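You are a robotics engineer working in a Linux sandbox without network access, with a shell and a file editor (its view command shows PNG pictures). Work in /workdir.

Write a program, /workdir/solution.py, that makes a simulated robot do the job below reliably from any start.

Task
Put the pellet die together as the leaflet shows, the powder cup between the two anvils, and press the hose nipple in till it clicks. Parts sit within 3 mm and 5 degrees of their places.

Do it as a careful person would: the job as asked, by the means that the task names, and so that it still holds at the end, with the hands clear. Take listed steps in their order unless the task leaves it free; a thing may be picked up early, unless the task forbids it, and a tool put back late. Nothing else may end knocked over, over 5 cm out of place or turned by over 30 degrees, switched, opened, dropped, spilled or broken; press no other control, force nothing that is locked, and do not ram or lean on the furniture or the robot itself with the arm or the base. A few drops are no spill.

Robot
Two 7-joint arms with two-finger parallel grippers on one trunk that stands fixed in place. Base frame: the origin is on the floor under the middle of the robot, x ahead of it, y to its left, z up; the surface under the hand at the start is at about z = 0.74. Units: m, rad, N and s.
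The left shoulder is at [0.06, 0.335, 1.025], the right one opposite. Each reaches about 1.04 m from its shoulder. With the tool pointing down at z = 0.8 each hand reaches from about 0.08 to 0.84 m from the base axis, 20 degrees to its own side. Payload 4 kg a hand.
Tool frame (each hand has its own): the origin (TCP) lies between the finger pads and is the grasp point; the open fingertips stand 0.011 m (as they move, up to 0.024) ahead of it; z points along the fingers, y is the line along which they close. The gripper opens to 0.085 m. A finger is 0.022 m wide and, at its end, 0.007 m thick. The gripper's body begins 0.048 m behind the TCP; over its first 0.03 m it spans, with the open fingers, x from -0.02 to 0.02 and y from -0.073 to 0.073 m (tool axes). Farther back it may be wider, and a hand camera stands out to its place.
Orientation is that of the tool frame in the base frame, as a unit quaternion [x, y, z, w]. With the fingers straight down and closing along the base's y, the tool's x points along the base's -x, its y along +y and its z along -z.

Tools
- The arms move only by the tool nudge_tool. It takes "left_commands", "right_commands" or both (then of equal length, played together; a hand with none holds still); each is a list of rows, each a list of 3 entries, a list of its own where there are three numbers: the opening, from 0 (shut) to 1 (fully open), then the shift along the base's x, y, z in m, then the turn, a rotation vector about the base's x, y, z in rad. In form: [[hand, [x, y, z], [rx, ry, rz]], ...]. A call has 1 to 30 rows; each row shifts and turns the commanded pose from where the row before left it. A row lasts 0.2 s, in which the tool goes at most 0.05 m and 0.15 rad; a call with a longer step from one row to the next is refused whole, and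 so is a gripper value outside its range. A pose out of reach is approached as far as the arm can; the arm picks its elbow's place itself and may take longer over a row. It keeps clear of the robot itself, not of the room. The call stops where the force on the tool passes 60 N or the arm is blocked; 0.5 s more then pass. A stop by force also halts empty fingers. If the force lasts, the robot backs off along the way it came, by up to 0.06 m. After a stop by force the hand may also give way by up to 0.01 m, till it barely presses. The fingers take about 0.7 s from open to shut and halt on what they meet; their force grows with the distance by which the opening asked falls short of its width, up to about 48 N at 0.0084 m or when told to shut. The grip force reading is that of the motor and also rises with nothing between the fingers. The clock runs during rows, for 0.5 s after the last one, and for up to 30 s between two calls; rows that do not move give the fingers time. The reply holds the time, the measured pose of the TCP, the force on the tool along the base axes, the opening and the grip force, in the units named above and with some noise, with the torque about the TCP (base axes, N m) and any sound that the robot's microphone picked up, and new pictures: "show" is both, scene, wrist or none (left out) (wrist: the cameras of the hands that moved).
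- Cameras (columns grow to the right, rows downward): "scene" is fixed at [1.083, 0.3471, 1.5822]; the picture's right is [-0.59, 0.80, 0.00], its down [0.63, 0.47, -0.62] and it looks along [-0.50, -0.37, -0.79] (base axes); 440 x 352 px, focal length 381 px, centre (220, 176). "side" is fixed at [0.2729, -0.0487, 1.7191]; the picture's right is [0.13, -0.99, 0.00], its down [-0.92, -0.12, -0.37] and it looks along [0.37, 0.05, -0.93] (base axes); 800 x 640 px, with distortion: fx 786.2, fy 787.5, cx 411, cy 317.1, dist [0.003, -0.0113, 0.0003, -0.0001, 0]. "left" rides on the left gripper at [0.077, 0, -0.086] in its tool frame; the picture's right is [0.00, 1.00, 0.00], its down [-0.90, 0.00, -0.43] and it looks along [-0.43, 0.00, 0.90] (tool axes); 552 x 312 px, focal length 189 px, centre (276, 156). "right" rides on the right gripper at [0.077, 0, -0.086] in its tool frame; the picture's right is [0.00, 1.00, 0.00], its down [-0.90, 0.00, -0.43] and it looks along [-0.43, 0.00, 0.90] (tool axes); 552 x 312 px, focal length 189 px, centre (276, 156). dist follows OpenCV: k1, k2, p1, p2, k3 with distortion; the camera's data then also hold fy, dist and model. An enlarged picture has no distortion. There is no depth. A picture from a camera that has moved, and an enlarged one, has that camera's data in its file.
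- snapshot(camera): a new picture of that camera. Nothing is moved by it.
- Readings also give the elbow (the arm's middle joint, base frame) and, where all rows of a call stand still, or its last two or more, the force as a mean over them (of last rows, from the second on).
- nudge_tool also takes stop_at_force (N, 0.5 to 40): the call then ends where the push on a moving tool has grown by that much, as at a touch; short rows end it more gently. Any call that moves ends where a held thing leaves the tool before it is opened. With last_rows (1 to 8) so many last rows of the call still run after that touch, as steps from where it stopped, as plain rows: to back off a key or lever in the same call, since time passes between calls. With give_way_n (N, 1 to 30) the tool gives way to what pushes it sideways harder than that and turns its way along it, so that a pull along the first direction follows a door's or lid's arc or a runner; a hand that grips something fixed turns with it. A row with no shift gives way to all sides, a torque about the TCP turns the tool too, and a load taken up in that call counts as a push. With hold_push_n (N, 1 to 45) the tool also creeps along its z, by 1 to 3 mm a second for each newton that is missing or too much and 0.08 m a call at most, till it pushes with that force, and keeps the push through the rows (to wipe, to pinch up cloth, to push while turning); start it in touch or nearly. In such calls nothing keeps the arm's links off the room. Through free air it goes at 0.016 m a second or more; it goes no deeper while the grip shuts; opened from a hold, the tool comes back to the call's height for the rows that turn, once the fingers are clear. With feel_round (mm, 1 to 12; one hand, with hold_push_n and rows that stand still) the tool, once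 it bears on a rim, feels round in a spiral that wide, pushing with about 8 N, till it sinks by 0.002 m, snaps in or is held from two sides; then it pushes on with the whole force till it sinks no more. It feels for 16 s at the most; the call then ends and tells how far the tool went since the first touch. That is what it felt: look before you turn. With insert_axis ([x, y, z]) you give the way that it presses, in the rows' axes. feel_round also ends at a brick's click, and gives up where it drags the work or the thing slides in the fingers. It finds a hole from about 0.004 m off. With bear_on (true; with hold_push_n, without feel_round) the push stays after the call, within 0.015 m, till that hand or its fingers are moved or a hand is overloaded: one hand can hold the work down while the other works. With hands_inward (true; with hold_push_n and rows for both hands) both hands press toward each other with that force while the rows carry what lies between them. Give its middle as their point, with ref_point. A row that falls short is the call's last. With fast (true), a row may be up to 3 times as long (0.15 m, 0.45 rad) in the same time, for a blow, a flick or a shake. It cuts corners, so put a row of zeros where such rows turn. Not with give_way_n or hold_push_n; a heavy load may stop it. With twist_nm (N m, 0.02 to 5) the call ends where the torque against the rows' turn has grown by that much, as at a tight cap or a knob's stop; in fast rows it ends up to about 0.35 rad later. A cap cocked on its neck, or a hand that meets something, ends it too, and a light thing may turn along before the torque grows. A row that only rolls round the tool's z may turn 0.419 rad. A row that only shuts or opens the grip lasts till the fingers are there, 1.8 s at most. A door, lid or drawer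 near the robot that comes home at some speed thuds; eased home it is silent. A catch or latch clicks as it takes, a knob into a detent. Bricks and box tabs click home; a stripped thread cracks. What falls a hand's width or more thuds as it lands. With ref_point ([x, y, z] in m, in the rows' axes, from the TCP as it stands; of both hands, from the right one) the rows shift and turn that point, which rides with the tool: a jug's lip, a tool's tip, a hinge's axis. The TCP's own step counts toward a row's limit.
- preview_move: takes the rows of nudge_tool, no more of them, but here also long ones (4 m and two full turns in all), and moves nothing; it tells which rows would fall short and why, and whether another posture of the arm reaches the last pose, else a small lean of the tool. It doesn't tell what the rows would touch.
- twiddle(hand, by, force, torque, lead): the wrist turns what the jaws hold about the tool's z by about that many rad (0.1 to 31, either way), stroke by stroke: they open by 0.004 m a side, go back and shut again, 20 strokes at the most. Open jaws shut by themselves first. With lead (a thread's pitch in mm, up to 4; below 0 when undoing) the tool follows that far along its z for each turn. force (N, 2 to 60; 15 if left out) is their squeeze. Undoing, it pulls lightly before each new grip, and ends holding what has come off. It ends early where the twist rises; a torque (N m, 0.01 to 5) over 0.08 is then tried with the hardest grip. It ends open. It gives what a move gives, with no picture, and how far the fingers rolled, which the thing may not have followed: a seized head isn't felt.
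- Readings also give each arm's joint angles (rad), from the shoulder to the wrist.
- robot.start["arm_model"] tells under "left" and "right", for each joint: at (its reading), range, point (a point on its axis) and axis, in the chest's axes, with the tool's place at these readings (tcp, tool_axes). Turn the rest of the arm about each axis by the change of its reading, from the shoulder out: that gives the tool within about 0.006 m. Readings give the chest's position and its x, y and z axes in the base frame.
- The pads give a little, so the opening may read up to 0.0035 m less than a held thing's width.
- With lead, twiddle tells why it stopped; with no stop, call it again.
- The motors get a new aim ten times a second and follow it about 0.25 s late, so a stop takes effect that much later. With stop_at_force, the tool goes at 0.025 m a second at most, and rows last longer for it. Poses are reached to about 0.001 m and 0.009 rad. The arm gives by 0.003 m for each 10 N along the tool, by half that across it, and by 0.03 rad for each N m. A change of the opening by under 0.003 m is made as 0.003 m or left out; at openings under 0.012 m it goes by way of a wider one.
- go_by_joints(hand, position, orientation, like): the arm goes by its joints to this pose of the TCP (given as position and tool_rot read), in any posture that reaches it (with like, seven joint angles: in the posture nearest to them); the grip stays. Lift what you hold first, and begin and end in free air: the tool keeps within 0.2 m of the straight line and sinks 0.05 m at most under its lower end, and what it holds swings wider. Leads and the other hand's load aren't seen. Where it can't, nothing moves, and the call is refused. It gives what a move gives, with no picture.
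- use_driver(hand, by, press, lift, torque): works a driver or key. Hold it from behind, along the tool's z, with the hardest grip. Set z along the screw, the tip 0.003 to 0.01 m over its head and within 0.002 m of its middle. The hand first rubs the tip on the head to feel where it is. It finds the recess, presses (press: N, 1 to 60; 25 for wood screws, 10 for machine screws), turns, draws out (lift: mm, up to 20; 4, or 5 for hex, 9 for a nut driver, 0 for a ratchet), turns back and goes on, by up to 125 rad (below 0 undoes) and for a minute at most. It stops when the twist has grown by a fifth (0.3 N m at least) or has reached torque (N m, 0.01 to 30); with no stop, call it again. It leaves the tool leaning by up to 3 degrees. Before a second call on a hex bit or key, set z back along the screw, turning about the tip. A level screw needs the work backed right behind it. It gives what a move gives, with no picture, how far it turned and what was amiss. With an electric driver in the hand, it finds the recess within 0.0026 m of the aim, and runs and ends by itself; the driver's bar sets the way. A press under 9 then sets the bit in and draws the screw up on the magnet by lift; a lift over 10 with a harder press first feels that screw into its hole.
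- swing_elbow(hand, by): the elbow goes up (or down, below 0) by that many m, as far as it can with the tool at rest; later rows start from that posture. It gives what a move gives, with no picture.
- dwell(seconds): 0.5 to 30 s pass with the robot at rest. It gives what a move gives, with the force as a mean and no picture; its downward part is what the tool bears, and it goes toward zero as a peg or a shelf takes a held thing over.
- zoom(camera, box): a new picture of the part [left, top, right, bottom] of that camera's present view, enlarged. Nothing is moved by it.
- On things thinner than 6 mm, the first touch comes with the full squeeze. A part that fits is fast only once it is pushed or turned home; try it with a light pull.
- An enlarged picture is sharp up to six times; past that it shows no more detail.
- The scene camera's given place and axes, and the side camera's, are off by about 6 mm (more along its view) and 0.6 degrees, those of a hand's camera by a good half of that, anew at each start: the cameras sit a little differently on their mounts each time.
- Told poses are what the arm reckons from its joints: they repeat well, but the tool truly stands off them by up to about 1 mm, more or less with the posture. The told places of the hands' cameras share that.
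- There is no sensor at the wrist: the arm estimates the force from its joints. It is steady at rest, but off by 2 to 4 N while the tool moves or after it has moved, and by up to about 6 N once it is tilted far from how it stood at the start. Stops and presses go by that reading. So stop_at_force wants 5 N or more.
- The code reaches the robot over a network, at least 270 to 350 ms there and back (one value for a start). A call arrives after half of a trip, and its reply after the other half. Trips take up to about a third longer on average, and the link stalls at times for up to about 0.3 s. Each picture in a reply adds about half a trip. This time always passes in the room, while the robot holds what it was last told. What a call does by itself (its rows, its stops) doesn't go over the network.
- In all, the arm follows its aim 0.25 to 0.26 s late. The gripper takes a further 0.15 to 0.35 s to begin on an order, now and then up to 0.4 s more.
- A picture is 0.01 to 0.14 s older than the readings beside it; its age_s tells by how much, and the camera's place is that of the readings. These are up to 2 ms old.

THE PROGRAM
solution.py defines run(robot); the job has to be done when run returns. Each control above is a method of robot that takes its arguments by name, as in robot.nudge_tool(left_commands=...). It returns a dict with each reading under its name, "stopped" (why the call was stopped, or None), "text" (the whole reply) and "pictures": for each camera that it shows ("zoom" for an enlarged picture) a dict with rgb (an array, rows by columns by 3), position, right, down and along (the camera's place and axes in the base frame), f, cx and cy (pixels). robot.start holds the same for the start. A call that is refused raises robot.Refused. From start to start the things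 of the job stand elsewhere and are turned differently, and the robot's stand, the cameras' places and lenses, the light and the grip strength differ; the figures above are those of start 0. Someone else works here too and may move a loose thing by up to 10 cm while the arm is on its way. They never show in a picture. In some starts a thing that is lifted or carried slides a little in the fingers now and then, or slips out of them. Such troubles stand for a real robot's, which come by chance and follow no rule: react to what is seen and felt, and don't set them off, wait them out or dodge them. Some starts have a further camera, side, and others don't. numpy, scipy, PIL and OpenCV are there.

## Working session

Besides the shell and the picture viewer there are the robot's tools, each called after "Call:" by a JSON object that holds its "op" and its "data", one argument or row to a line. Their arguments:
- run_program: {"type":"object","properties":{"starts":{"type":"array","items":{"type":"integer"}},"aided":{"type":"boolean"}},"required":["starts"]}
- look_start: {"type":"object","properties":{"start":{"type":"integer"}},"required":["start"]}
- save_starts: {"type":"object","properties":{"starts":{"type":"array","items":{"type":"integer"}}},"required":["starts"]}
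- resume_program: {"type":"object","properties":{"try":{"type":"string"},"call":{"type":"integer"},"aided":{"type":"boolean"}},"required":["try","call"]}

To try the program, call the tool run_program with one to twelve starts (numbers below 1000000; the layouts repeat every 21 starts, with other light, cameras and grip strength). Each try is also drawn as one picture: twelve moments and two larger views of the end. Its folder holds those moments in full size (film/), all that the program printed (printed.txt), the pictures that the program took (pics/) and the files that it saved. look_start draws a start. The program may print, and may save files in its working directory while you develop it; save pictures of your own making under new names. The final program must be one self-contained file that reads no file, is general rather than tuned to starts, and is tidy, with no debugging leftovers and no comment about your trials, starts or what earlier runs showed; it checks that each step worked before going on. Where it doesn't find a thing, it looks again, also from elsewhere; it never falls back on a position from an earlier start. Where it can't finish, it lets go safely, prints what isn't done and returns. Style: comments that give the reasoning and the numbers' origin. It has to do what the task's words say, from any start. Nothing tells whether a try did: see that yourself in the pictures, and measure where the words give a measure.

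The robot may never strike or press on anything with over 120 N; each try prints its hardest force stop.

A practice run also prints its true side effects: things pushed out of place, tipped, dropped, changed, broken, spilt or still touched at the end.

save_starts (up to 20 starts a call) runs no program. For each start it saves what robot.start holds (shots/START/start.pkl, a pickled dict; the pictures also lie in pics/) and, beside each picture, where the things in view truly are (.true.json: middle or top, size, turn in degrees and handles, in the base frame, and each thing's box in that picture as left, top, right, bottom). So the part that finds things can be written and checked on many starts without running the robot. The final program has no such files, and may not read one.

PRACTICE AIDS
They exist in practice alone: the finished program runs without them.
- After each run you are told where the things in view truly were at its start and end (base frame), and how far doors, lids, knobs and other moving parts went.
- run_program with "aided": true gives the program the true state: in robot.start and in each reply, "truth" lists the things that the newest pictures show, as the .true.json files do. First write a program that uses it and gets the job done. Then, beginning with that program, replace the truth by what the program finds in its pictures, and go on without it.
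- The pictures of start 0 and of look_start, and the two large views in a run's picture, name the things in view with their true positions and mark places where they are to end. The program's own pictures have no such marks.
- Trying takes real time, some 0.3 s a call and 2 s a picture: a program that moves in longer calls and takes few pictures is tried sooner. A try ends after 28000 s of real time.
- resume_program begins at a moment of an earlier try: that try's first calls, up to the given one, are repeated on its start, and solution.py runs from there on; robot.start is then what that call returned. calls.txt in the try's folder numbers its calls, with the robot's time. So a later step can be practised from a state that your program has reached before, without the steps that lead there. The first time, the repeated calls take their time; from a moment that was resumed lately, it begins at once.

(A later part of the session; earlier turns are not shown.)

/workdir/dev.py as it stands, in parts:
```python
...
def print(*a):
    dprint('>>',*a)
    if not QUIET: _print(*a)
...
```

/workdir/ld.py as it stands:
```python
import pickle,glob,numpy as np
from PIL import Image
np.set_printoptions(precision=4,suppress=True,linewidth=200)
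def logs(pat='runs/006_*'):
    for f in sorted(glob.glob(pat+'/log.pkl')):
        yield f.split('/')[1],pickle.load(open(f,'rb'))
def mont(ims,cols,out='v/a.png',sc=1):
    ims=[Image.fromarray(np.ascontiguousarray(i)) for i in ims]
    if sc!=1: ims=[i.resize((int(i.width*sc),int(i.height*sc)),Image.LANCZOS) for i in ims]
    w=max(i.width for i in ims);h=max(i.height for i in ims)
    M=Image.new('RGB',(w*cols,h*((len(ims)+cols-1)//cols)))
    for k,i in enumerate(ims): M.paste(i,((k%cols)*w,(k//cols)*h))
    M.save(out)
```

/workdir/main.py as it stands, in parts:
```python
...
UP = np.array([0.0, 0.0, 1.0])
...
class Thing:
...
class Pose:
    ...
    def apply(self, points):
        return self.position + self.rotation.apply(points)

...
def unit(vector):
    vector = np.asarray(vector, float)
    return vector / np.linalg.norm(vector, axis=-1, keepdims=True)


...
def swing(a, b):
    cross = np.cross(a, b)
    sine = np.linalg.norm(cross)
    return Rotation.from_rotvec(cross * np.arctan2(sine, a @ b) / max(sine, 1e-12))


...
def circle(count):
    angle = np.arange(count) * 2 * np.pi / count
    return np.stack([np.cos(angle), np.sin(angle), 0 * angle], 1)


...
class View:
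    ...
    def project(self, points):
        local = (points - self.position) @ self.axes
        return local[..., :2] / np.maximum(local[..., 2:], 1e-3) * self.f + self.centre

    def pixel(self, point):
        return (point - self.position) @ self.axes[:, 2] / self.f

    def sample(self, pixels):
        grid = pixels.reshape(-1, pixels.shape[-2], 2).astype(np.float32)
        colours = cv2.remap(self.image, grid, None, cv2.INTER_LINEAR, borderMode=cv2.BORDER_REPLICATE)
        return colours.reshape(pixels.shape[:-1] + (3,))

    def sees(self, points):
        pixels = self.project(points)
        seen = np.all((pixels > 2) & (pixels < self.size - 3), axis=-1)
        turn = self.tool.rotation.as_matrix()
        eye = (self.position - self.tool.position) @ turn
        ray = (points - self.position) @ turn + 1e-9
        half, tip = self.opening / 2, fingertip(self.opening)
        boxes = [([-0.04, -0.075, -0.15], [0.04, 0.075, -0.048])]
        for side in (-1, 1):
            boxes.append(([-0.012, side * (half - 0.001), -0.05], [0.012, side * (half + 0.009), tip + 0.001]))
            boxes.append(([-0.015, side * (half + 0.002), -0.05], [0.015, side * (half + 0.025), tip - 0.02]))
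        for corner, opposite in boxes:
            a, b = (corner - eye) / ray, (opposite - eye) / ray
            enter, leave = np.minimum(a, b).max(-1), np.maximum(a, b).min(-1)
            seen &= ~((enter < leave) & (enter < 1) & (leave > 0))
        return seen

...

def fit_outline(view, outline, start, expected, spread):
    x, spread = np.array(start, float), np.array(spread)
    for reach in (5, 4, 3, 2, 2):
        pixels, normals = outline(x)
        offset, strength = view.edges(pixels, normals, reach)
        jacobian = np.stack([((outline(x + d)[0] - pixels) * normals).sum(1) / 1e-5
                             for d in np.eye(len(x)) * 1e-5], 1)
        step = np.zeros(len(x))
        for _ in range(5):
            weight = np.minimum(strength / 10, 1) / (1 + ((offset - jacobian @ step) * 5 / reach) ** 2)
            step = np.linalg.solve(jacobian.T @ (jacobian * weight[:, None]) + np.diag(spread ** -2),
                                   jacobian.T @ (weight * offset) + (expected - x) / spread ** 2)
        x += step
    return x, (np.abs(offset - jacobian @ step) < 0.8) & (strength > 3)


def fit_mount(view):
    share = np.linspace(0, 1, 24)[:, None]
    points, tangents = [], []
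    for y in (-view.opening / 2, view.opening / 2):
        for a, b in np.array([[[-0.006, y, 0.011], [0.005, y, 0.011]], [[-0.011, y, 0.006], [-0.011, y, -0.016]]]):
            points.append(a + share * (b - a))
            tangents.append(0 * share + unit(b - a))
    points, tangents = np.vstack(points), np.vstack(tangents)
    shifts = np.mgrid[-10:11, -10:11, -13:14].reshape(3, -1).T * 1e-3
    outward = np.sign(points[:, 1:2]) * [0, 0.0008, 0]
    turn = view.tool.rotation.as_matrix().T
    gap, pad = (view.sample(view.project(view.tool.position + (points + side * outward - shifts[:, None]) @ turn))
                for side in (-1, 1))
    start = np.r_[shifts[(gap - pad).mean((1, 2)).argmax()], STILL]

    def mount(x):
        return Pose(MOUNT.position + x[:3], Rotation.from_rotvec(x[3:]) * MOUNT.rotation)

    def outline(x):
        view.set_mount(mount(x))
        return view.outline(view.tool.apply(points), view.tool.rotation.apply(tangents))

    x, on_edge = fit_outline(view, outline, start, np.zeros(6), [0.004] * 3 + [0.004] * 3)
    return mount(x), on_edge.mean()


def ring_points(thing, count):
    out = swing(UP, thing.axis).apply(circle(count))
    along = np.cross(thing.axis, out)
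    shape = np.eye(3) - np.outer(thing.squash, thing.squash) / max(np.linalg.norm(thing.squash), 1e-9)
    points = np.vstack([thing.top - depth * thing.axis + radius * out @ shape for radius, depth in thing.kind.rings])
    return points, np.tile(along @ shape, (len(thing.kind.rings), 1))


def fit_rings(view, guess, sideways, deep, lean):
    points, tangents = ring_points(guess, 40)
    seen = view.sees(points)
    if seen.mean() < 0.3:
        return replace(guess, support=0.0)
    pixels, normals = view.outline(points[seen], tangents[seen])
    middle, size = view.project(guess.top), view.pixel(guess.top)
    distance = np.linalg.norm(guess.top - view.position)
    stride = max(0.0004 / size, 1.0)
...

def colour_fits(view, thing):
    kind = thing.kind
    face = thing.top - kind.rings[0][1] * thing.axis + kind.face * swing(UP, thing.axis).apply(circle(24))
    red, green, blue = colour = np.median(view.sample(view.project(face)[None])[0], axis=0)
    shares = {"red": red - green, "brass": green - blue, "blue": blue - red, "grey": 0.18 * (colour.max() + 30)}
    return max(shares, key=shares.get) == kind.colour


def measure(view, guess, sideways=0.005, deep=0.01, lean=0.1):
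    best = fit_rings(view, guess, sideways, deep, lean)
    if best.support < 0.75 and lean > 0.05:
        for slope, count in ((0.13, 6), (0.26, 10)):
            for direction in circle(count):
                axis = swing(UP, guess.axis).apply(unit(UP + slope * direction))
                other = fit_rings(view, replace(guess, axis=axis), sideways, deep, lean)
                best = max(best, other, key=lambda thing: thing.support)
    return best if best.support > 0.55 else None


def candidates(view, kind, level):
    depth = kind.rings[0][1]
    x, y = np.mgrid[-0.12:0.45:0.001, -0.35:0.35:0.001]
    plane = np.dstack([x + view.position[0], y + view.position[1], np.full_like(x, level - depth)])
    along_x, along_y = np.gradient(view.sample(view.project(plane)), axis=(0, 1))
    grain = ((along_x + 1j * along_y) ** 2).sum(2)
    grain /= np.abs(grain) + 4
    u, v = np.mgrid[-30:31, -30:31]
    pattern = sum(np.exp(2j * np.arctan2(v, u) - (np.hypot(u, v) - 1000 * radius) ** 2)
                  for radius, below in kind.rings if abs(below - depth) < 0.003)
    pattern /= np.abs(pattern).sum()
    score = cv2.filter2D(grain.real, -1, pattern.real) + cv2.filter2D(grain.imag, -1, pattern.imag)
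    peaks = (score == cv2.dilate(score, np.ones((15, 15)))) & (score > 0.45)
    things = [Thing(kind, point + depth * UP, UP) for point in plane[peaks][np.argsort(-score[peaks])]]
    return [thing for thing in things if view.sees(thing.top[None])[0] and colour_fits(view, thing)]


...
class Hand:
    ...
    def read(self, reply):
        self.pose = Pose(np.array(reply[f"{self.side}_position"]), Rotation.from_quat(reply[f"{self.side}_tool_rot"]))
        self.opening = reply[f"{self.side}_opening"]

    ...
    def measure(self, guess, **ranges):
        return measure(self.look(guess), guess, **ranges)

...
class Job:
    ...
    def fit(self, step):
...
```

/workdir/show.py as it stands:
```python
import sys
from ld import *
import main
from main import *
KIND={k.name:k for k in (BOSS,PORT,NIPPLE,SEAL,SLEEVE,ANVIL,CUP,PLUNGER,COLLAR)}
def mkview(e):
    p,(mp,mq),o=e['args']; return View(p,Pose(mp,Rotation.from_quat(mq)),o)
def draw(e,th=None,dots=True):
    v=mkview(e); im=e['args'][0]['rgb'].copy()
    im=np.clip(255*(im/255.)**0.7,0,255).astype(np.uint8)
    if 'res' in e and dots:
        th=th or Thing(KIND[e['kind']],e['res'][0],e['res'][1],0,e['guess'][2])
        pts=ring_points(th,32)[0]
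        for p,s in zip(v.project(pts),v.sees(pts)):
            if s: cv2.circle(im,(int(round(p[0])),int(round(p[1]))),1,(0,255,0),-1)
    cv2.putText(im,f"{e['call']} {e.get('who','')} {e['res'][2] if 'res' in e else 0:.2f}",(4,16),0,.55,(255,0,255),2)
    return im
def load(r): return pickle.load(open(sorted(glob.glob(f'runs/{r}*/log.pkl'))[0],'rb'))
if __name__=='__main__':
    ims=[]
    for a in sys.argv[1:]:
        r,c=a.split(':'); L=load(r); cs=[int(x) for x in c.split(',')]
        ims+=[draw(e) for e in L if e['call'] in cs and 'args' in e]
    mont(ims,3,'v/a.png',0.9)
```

```bash
cd /workdir && python3 - <<'EOF'
s=open('main.py').read()
a=s.index('def fit_rings'); b=s.index('def colour_fits')
s=s[:a]+'''def rough_fits(view, guess, sideways, deep):
    points, tangents = ring_points(guess, 40)
    seen = view.sees(points)
    if seen.mean() < 0.3:
        return []
    pixels, normals = view.outline(points[seen], tangents[seen])
    middle, size = view.project(guess.top), view.pixel(guess.top)
    distance = np.linalg.norm(guess.top - view.position)
    stride = max(0.0004 / size, 1.0)
    steps = np.arange(-round(sideways / size / stride), round(sideways / size / stride) + 1) * stride
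    shifts = np.stack(np.meshgrid(steps, steps), -1).reshape(-1, 1, 2)
    trials = []
    for further in np.arange(-round(deep / 0.002), round(deep / 0.002) + 1) * 0.002:
        moved = middle + (pixels - middle) * distance / (distance + further) + shifts
        across = view.sample(moved + 0.8 * stride * normals) - view.sample(moved - 0.8 * stride * normals)
        score = ((across ** 2).sum(2) ** 0.25).mean(1)
        ray = guess.top + view.axes[:, :2] @ shifts[score.argmax(), 0] * size - view.position
        trials.append((score.max(), replace(guess, top=view.position + ray * (1 + further / distance))))
    return [thing for _, thing in sorted(trials, key=lambda trial: -trial[0])]


def fine_fit(view, start, lean):
    frame = swing(UP, start.axis)
    seen = view.sees(ring_points(start, 96)[0])
    if seen.mean() < 0.3:
        return replace(start, support=0.0)

    def thing(x):
        return replace(start, top=x[:3], axis=frame.apply(unit([x[3], x[4], 1])))

    def outline(x):
        return view.outline(*(part[seen] for part in ring_points(thing(x), 96)))

    x, on_edge = fit_outline(view, outline, np.r_[start.top, 0, 0], [0.005] * 3 + [lean] * 2)
    return replace(thing(x), support=on_edge.mean())


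'''+s[b:]
a=s.index('def measure(view'); b=s.index('def candidates')
s=s[:a]+'''def measure(view, guess, sideways=0.005, deep=0.01, lean=0.1):
    fits = [fine_fit(view, start, lean) for start in [guess] + rough_fits(view, guess, sideways, deep)[:6]]
    if lean > 0.05 and max(fit.support for fit in fits) < 0.75:
        for slope in np.vstack([0.13 * circle(6), 0.26 * circle(10)]):
            leaning = replace(guess, axis=swing(UP, guess.axis).apply(unit(UP + slope)))
            fits += [fine_fit(view, start, lean) for start in rough_fits(view, leaning, sideways, deep)[:1]]
    best = max(fits, key=lambda fit: fit.support)
    return best if best.support > 0.55 else None


'''+s[b:]
s=s.replace('''def fit_outline(view, outline, start, expected, spread):
    x, spread = np.array(start, float), np.array(spread)
    for reach in (5, 4, 3, 2, 2):''','''def fit_outline(view, outline, start, spread, expected=None):
    x, spread = np.array(start, float), np.array(spread)
    expected = start if expected is None else expected
    for reach in REACH:''').replace("fit_outline(view, outline, start, np.zeros(6), [0.004] * 3 + [0.004] * 3)","fit_outline(view, outline, start, [0.004] * 6, np.zeros(6))")
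s=s.replace("PITCH = ","REACH = (4, 3, 3, 2, 2)\nPITCH = ")
s=s.replace("boxes = [([-0.04, -0.075, -0.15], [0.04, 0.075, -0.048])]","boxes = [([-0.04, -0.075, -0.15], [0.022, 0.075, -0.048])]")
open('main.py','w').write(s)
EOF
cat > ev.py <<'EOF'
import sys,time,collections
from show import *
from multiprocessing import Pool
def one(e):
    v=mkview(e); K=KIND[e['kind']]; g=e['guess']
    tr=[t for t in (e['truth'] or []) if K.name in t['name']]
    if not tr: return None
    t=min(tr,key=lambda t:np.linalg.norm(np.array(t['centre'])-g[0])); c=np.array(t['centre'])
    if np.linalg.norm(g[0]-g[1]*K.height/2-c)>0.012: return None
    t0=time.time()
    r=measure(v,Thing(K,g[0],g[1],0,g[2] if len(g)>2 else np.zeros(3)),**e['k'])
    if r is None: return (e['run'],e['call'],e.get('who',''),K.name,np.full(6,np.nan))
    return (e['run'],e['call'],e.get('who',''),K.name,np.r_[(r.top-r.axis*K.height/2-c)*1e3,r.lean-t['tilt'],r.support,time.time()-t0])
def evaluate(pats,show=True):
    E=[]
    for p in pats:
        for f in sorted(glob.glob(f'runs/{p}*/log.pkl')):
            E+=[dict(e,run=f.split('/')[1]) for e in pickle.load(open(f,'rb')) if e['tag']=='meas']
    with Pool() as P: R=[r for r in P.map(one,E) if r]
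    G=collections.defaultdict(list)
    for r in R: G[(r[3].split()[-1],r[2])].append(r[4])
    np.set_printoptions(precision=2)
    for k in sorted(G):
        a=np.array(G[k]); print(f"{k[0]:8}{k[1]:11}{len(a):4} miss {np.isnan(a[:,0]).sum()} mean",np.nanmean(a[:,:5],0),'sd',np.nanstd(a[:,:4],0),'minsup %.2f t %.2f'%(np.nanmin(a[:,4]),np.nanmean(a[:,5])))
    if show:
        for r in R:
            if r[2]!='search' and not (np.abs(r[4][:4]).max()<2): print(r[:4],r[4])
if __name__=='__main__': evaluate(sys.argv[1:])
EOF
nproc; time python3 ev.py 009 014 016
```

```text
2
anvil                 8 miss 0 mean [-0.56 -0.15 -0.4   0.19  0.97] sd [0.17 0.27 0.24 0.14] minsup 0.95 t 0.04
anvil   aim_at        2 miss 0 mean [-0.51 -0.31 -0.29  0.44  0.98] sd [0.17 0.08 0.06 0.23] minsup 0.96 t 0.08
anvil   check_hold   21 miss 0 mean [-0.07 -0.11  1.   -0.12  0.82] sd [0.57 0.48 1.9  1.71] minsup 0.67 t 0.22
anvil   search       20 miss 0 mean [ 0.37  0.17 -0.2   0.49  0.93] sd [0.97 0.64 0.76 0.27] minsup 0.82 t 0.07
base                  2 miss 0 mean [-0.7   1.2  -0.61  0.23  1.  ] sd [0.02 0.17 0.2  0.03] minsup 1.00 t 0.06
base    insert        3 miss 0 mean [-0.83  1.32 -0.53  0.21  0.91] sd [0.13 0.08 0.1  0.1 ] minsup 0.72 t 0.06
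base    search        6 miss 0 mean [-2.48  0.95  1.24  0.4   0.84] sd [0.55 0.61 1.16 0.13] minsup 0.80 t 0.07
collar                5 miss 0 mean [-0.56  0.62  1.46  2.29  0.89] sd [0.93 0.69 3.71 4.15] minsup 0.68 t 0.17
collar  search       10 miss 0 mean [-1.93 -0.55 -0.83 -1.79  0.85] sd [0.17 1.06 0.41 1.96] minsup 0.82 t 0.09
cup                   2 miss 0 mean [-0.58 -0.2   0.25  0.27  1.  ] sd [0.25 0.08 0.18 0.05] minsup 0.99 t 0.05
cup     search       10 miss 0 mean [-0.69  0.82  1.46  0.22  1.  ] sd [1.12 0.81 0.49 0.1 ] minsup 1.00 t 0.07
nipple                5 miss 0 mean [-0.43 -0.03 -0.1   0.23  0.92] sd [0.27 0.26 0.45 0.06] minsup 0.84 t 0.05
nipple  aim_at       12 miss 0 mean [-0.01  0.03  0.59  0.21  0.96] sd [0.44 0.28 0.26 0.12] minsup 0.94 t 0.10
nipple  check_hold   88 miss 0 mean [-0.4   0.07 -0.88  0.15  0.84] sd [0.36 0.46 0.37 0.4 ] minsup 0.69 t 0.09
nipple  confirm       6 miss 0 mean [-0.43  0.12 -0.05  0.21  0.98] sd [0.45 0.52 0.24 0.12] minsup 0.95 t 0.06
nipple  search        6 miss 0 mean [-0.6   0.19  1.62  0.55  0.94] sd [0.44 0.58 2.8  0.12] minsup 0.92 t 0.09
plunger               6 miss 0 mean [-0.63  0.93 -0.83  0.46  0.97] sd [0.19 0.38 0.15 0.15] minsup 0.95 t 0.05
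plunger search       10 miss 0 mean [-0.1   0.96 -0.25  0.77  0.96] sd [1.83 0.55 0.57 0.37] minsup 0.88 t 0.07
seal                  2 miss 0 mean [-0.37  1.1  -0.33  0.35  0.9 ] sd [0.05 0.16 0.34 0.05] minsup 0.88 t 0.06
seal    aim_at       14 miss 0 mean [-0.94  0.16 -0.28  0.49  0.77] sd [0.38 0.49 0.28 0.3 ] minsup 0.74 t 0.22
seal    check_hold    7 miss 0 mean [0.31 0.16 2.51 1.03 0.7 ] sd [0.45 0.61 1.15 2.18] minsup 0.60 t 0.07
seal    confirm       1 miss 1 mean [nan nan nan nan nan] sd [nan nan nan nan] minsup nan t nan
seal    search       10 miss 0 mean [-0.83 -0.64 -1.95  0.69  0.79] sd [0.39 1.16 0.43 0.32] minsup 0.75 t 0.18
sleeve               12 miss 0 mean [-0.32  0.3  -0.33  0.34  0.94] sd [0.54 0.75 0.29 0.24] minsup 0.74 t 0.06
sleeve  aim_at        2 miss 0 mean [-0.99  1.15 -0.3   0.33  0.97] sd [0.12 0.11 0.15 0.01] minsup 0.97 t 0.10
sleeve  check_hold    9 miss 0 mean [-0.45  0.99  0.04  0.18  0.95] sd [0.28 0.31 0.22 0.3 ] minsup 0.94 t 0.07
sleeve  confirm       1 miss 0 mean [-0.84  0.62 -0.1   0.24  0.97] sd [0. 0. 0. 0.] minsup 0.97 t 0.06
sleeve  insert        5 miss 0 mean [-0.51 -0.28 -0.3   0.07  0.97] sd [0.14 0.46 0.1  0.03] minsup 0.95 t 0.08
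sleeve  search       10 miss 0 mean [-0.89 -0.39 -2.34  0.13  0.9 ] sd [0.76 0.81 1.06 0.23] minsup 0.85 t 0.09
('009_start4', 188, '', 'sealing collar') [ 1.04 -0.69  8.86 10.58  0.68  0.66]
('016_start4', 59, 'check_hold', 'base seal') [0.77 1.38 3.44 2.54 0.75 0.07]
('016_start4', 61, 'check_hold', 'base seal') [0.45 0.45 2.18 2.05 0.77 0.08]
('016_start4', 64, 'check_hold', 'base seal') [ 0.35 -0.29  3.18 -3.96  0.84  0.07]
('016_start4', 72, 'confirm', 'base seal') [nan nan nan nan nan nan]
('016_start4', 124, 'check_hold', 'die anvil') [0.69 0.34 3.17 3.41 0.7  0.43]
('016_start4', 127, 'check_hold', 'die anvil') [ 0.36 -0.41  2.15 -1.35  0.71  0.44]
('016_start4', 143, 'check_hold', 'die anvil') [ 0.4  -0.53  2.47  2.13  0.69  0.44]
('016_start4', 149, 'check_hold', 'die anvil') [ 0.9  -0.05  2.46  0.08  0.74  0.41]
('016_start4', 155, 'check_hold', 'die anvil') [ 0.47 -0.11  2.22 -2.6   0.71  0.43]
('016_start4', 167, 'check_hold', 'die anvil') [ 0.13  0.33  2.2  -3.96  0.68  0.48]
('016_start4', 172, 'check_hold', 'die anvil') [-0.31  0.42  1.73 -3.69  0.72  0.44]
('016_start4', 174, 'check_hold', 'die anvil') [0.91 1.46 7.18 2.61 0.67 0.41]
('016_start47', 89, 'check_hold', 'base seal') [0.   0.18 2.94 2.15 0.63 0.07]
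('016_start47', 111, 'check_hold', 'base seal') [ 0.66 -0.48  3.54  1.92  0.6   0.07]
('016_start47', 157, 'check_hold', 'base seal') [ 0.58 -0.45  2.36  2.45  0.63  0.07]/workdir/ev.py:24: RuntimeWarning: Mean of empty slice
  a=np.array(G[k]); print(f"{k[0]:8}{k[1]:11}{len(a):4} miss {np.isnan(a[:,0]).sum()} mean",np.nanmean(a[:,:5],0),'sd',np.nanstd(a[:,:4],0),'minsup %.2f t %.2f'%(np.nanmin(a[:,4]),np.nanmean(a[:,5])))
numpy/lib/_nanfunctions_impl.py:2015: RuntimeWarning: Degrees of freedom <= 0 for slice.
  var = nanvar(a, axis=axis, dtype=dtype, out=out, ddof=ddof,
/workdir/ev.py:24: RuntimeWarning: All-NaN slice encountered
  a=np.array(G[k]); print(f"{k[0]:8}{k[1]:11}{len(a):4} miss {np.isnan(a[:,0]).sum()} mean",np.nanmean(a[:,:5],0),'sd',np.nanstd(a[:,:4],0),'minsup %.2f t %.2f'%(np.nanmin(a[:,4]),np.nanmean(a[:,5])))

real	0m17.506s
user	0m30.867s
sys	0m0.711s
```

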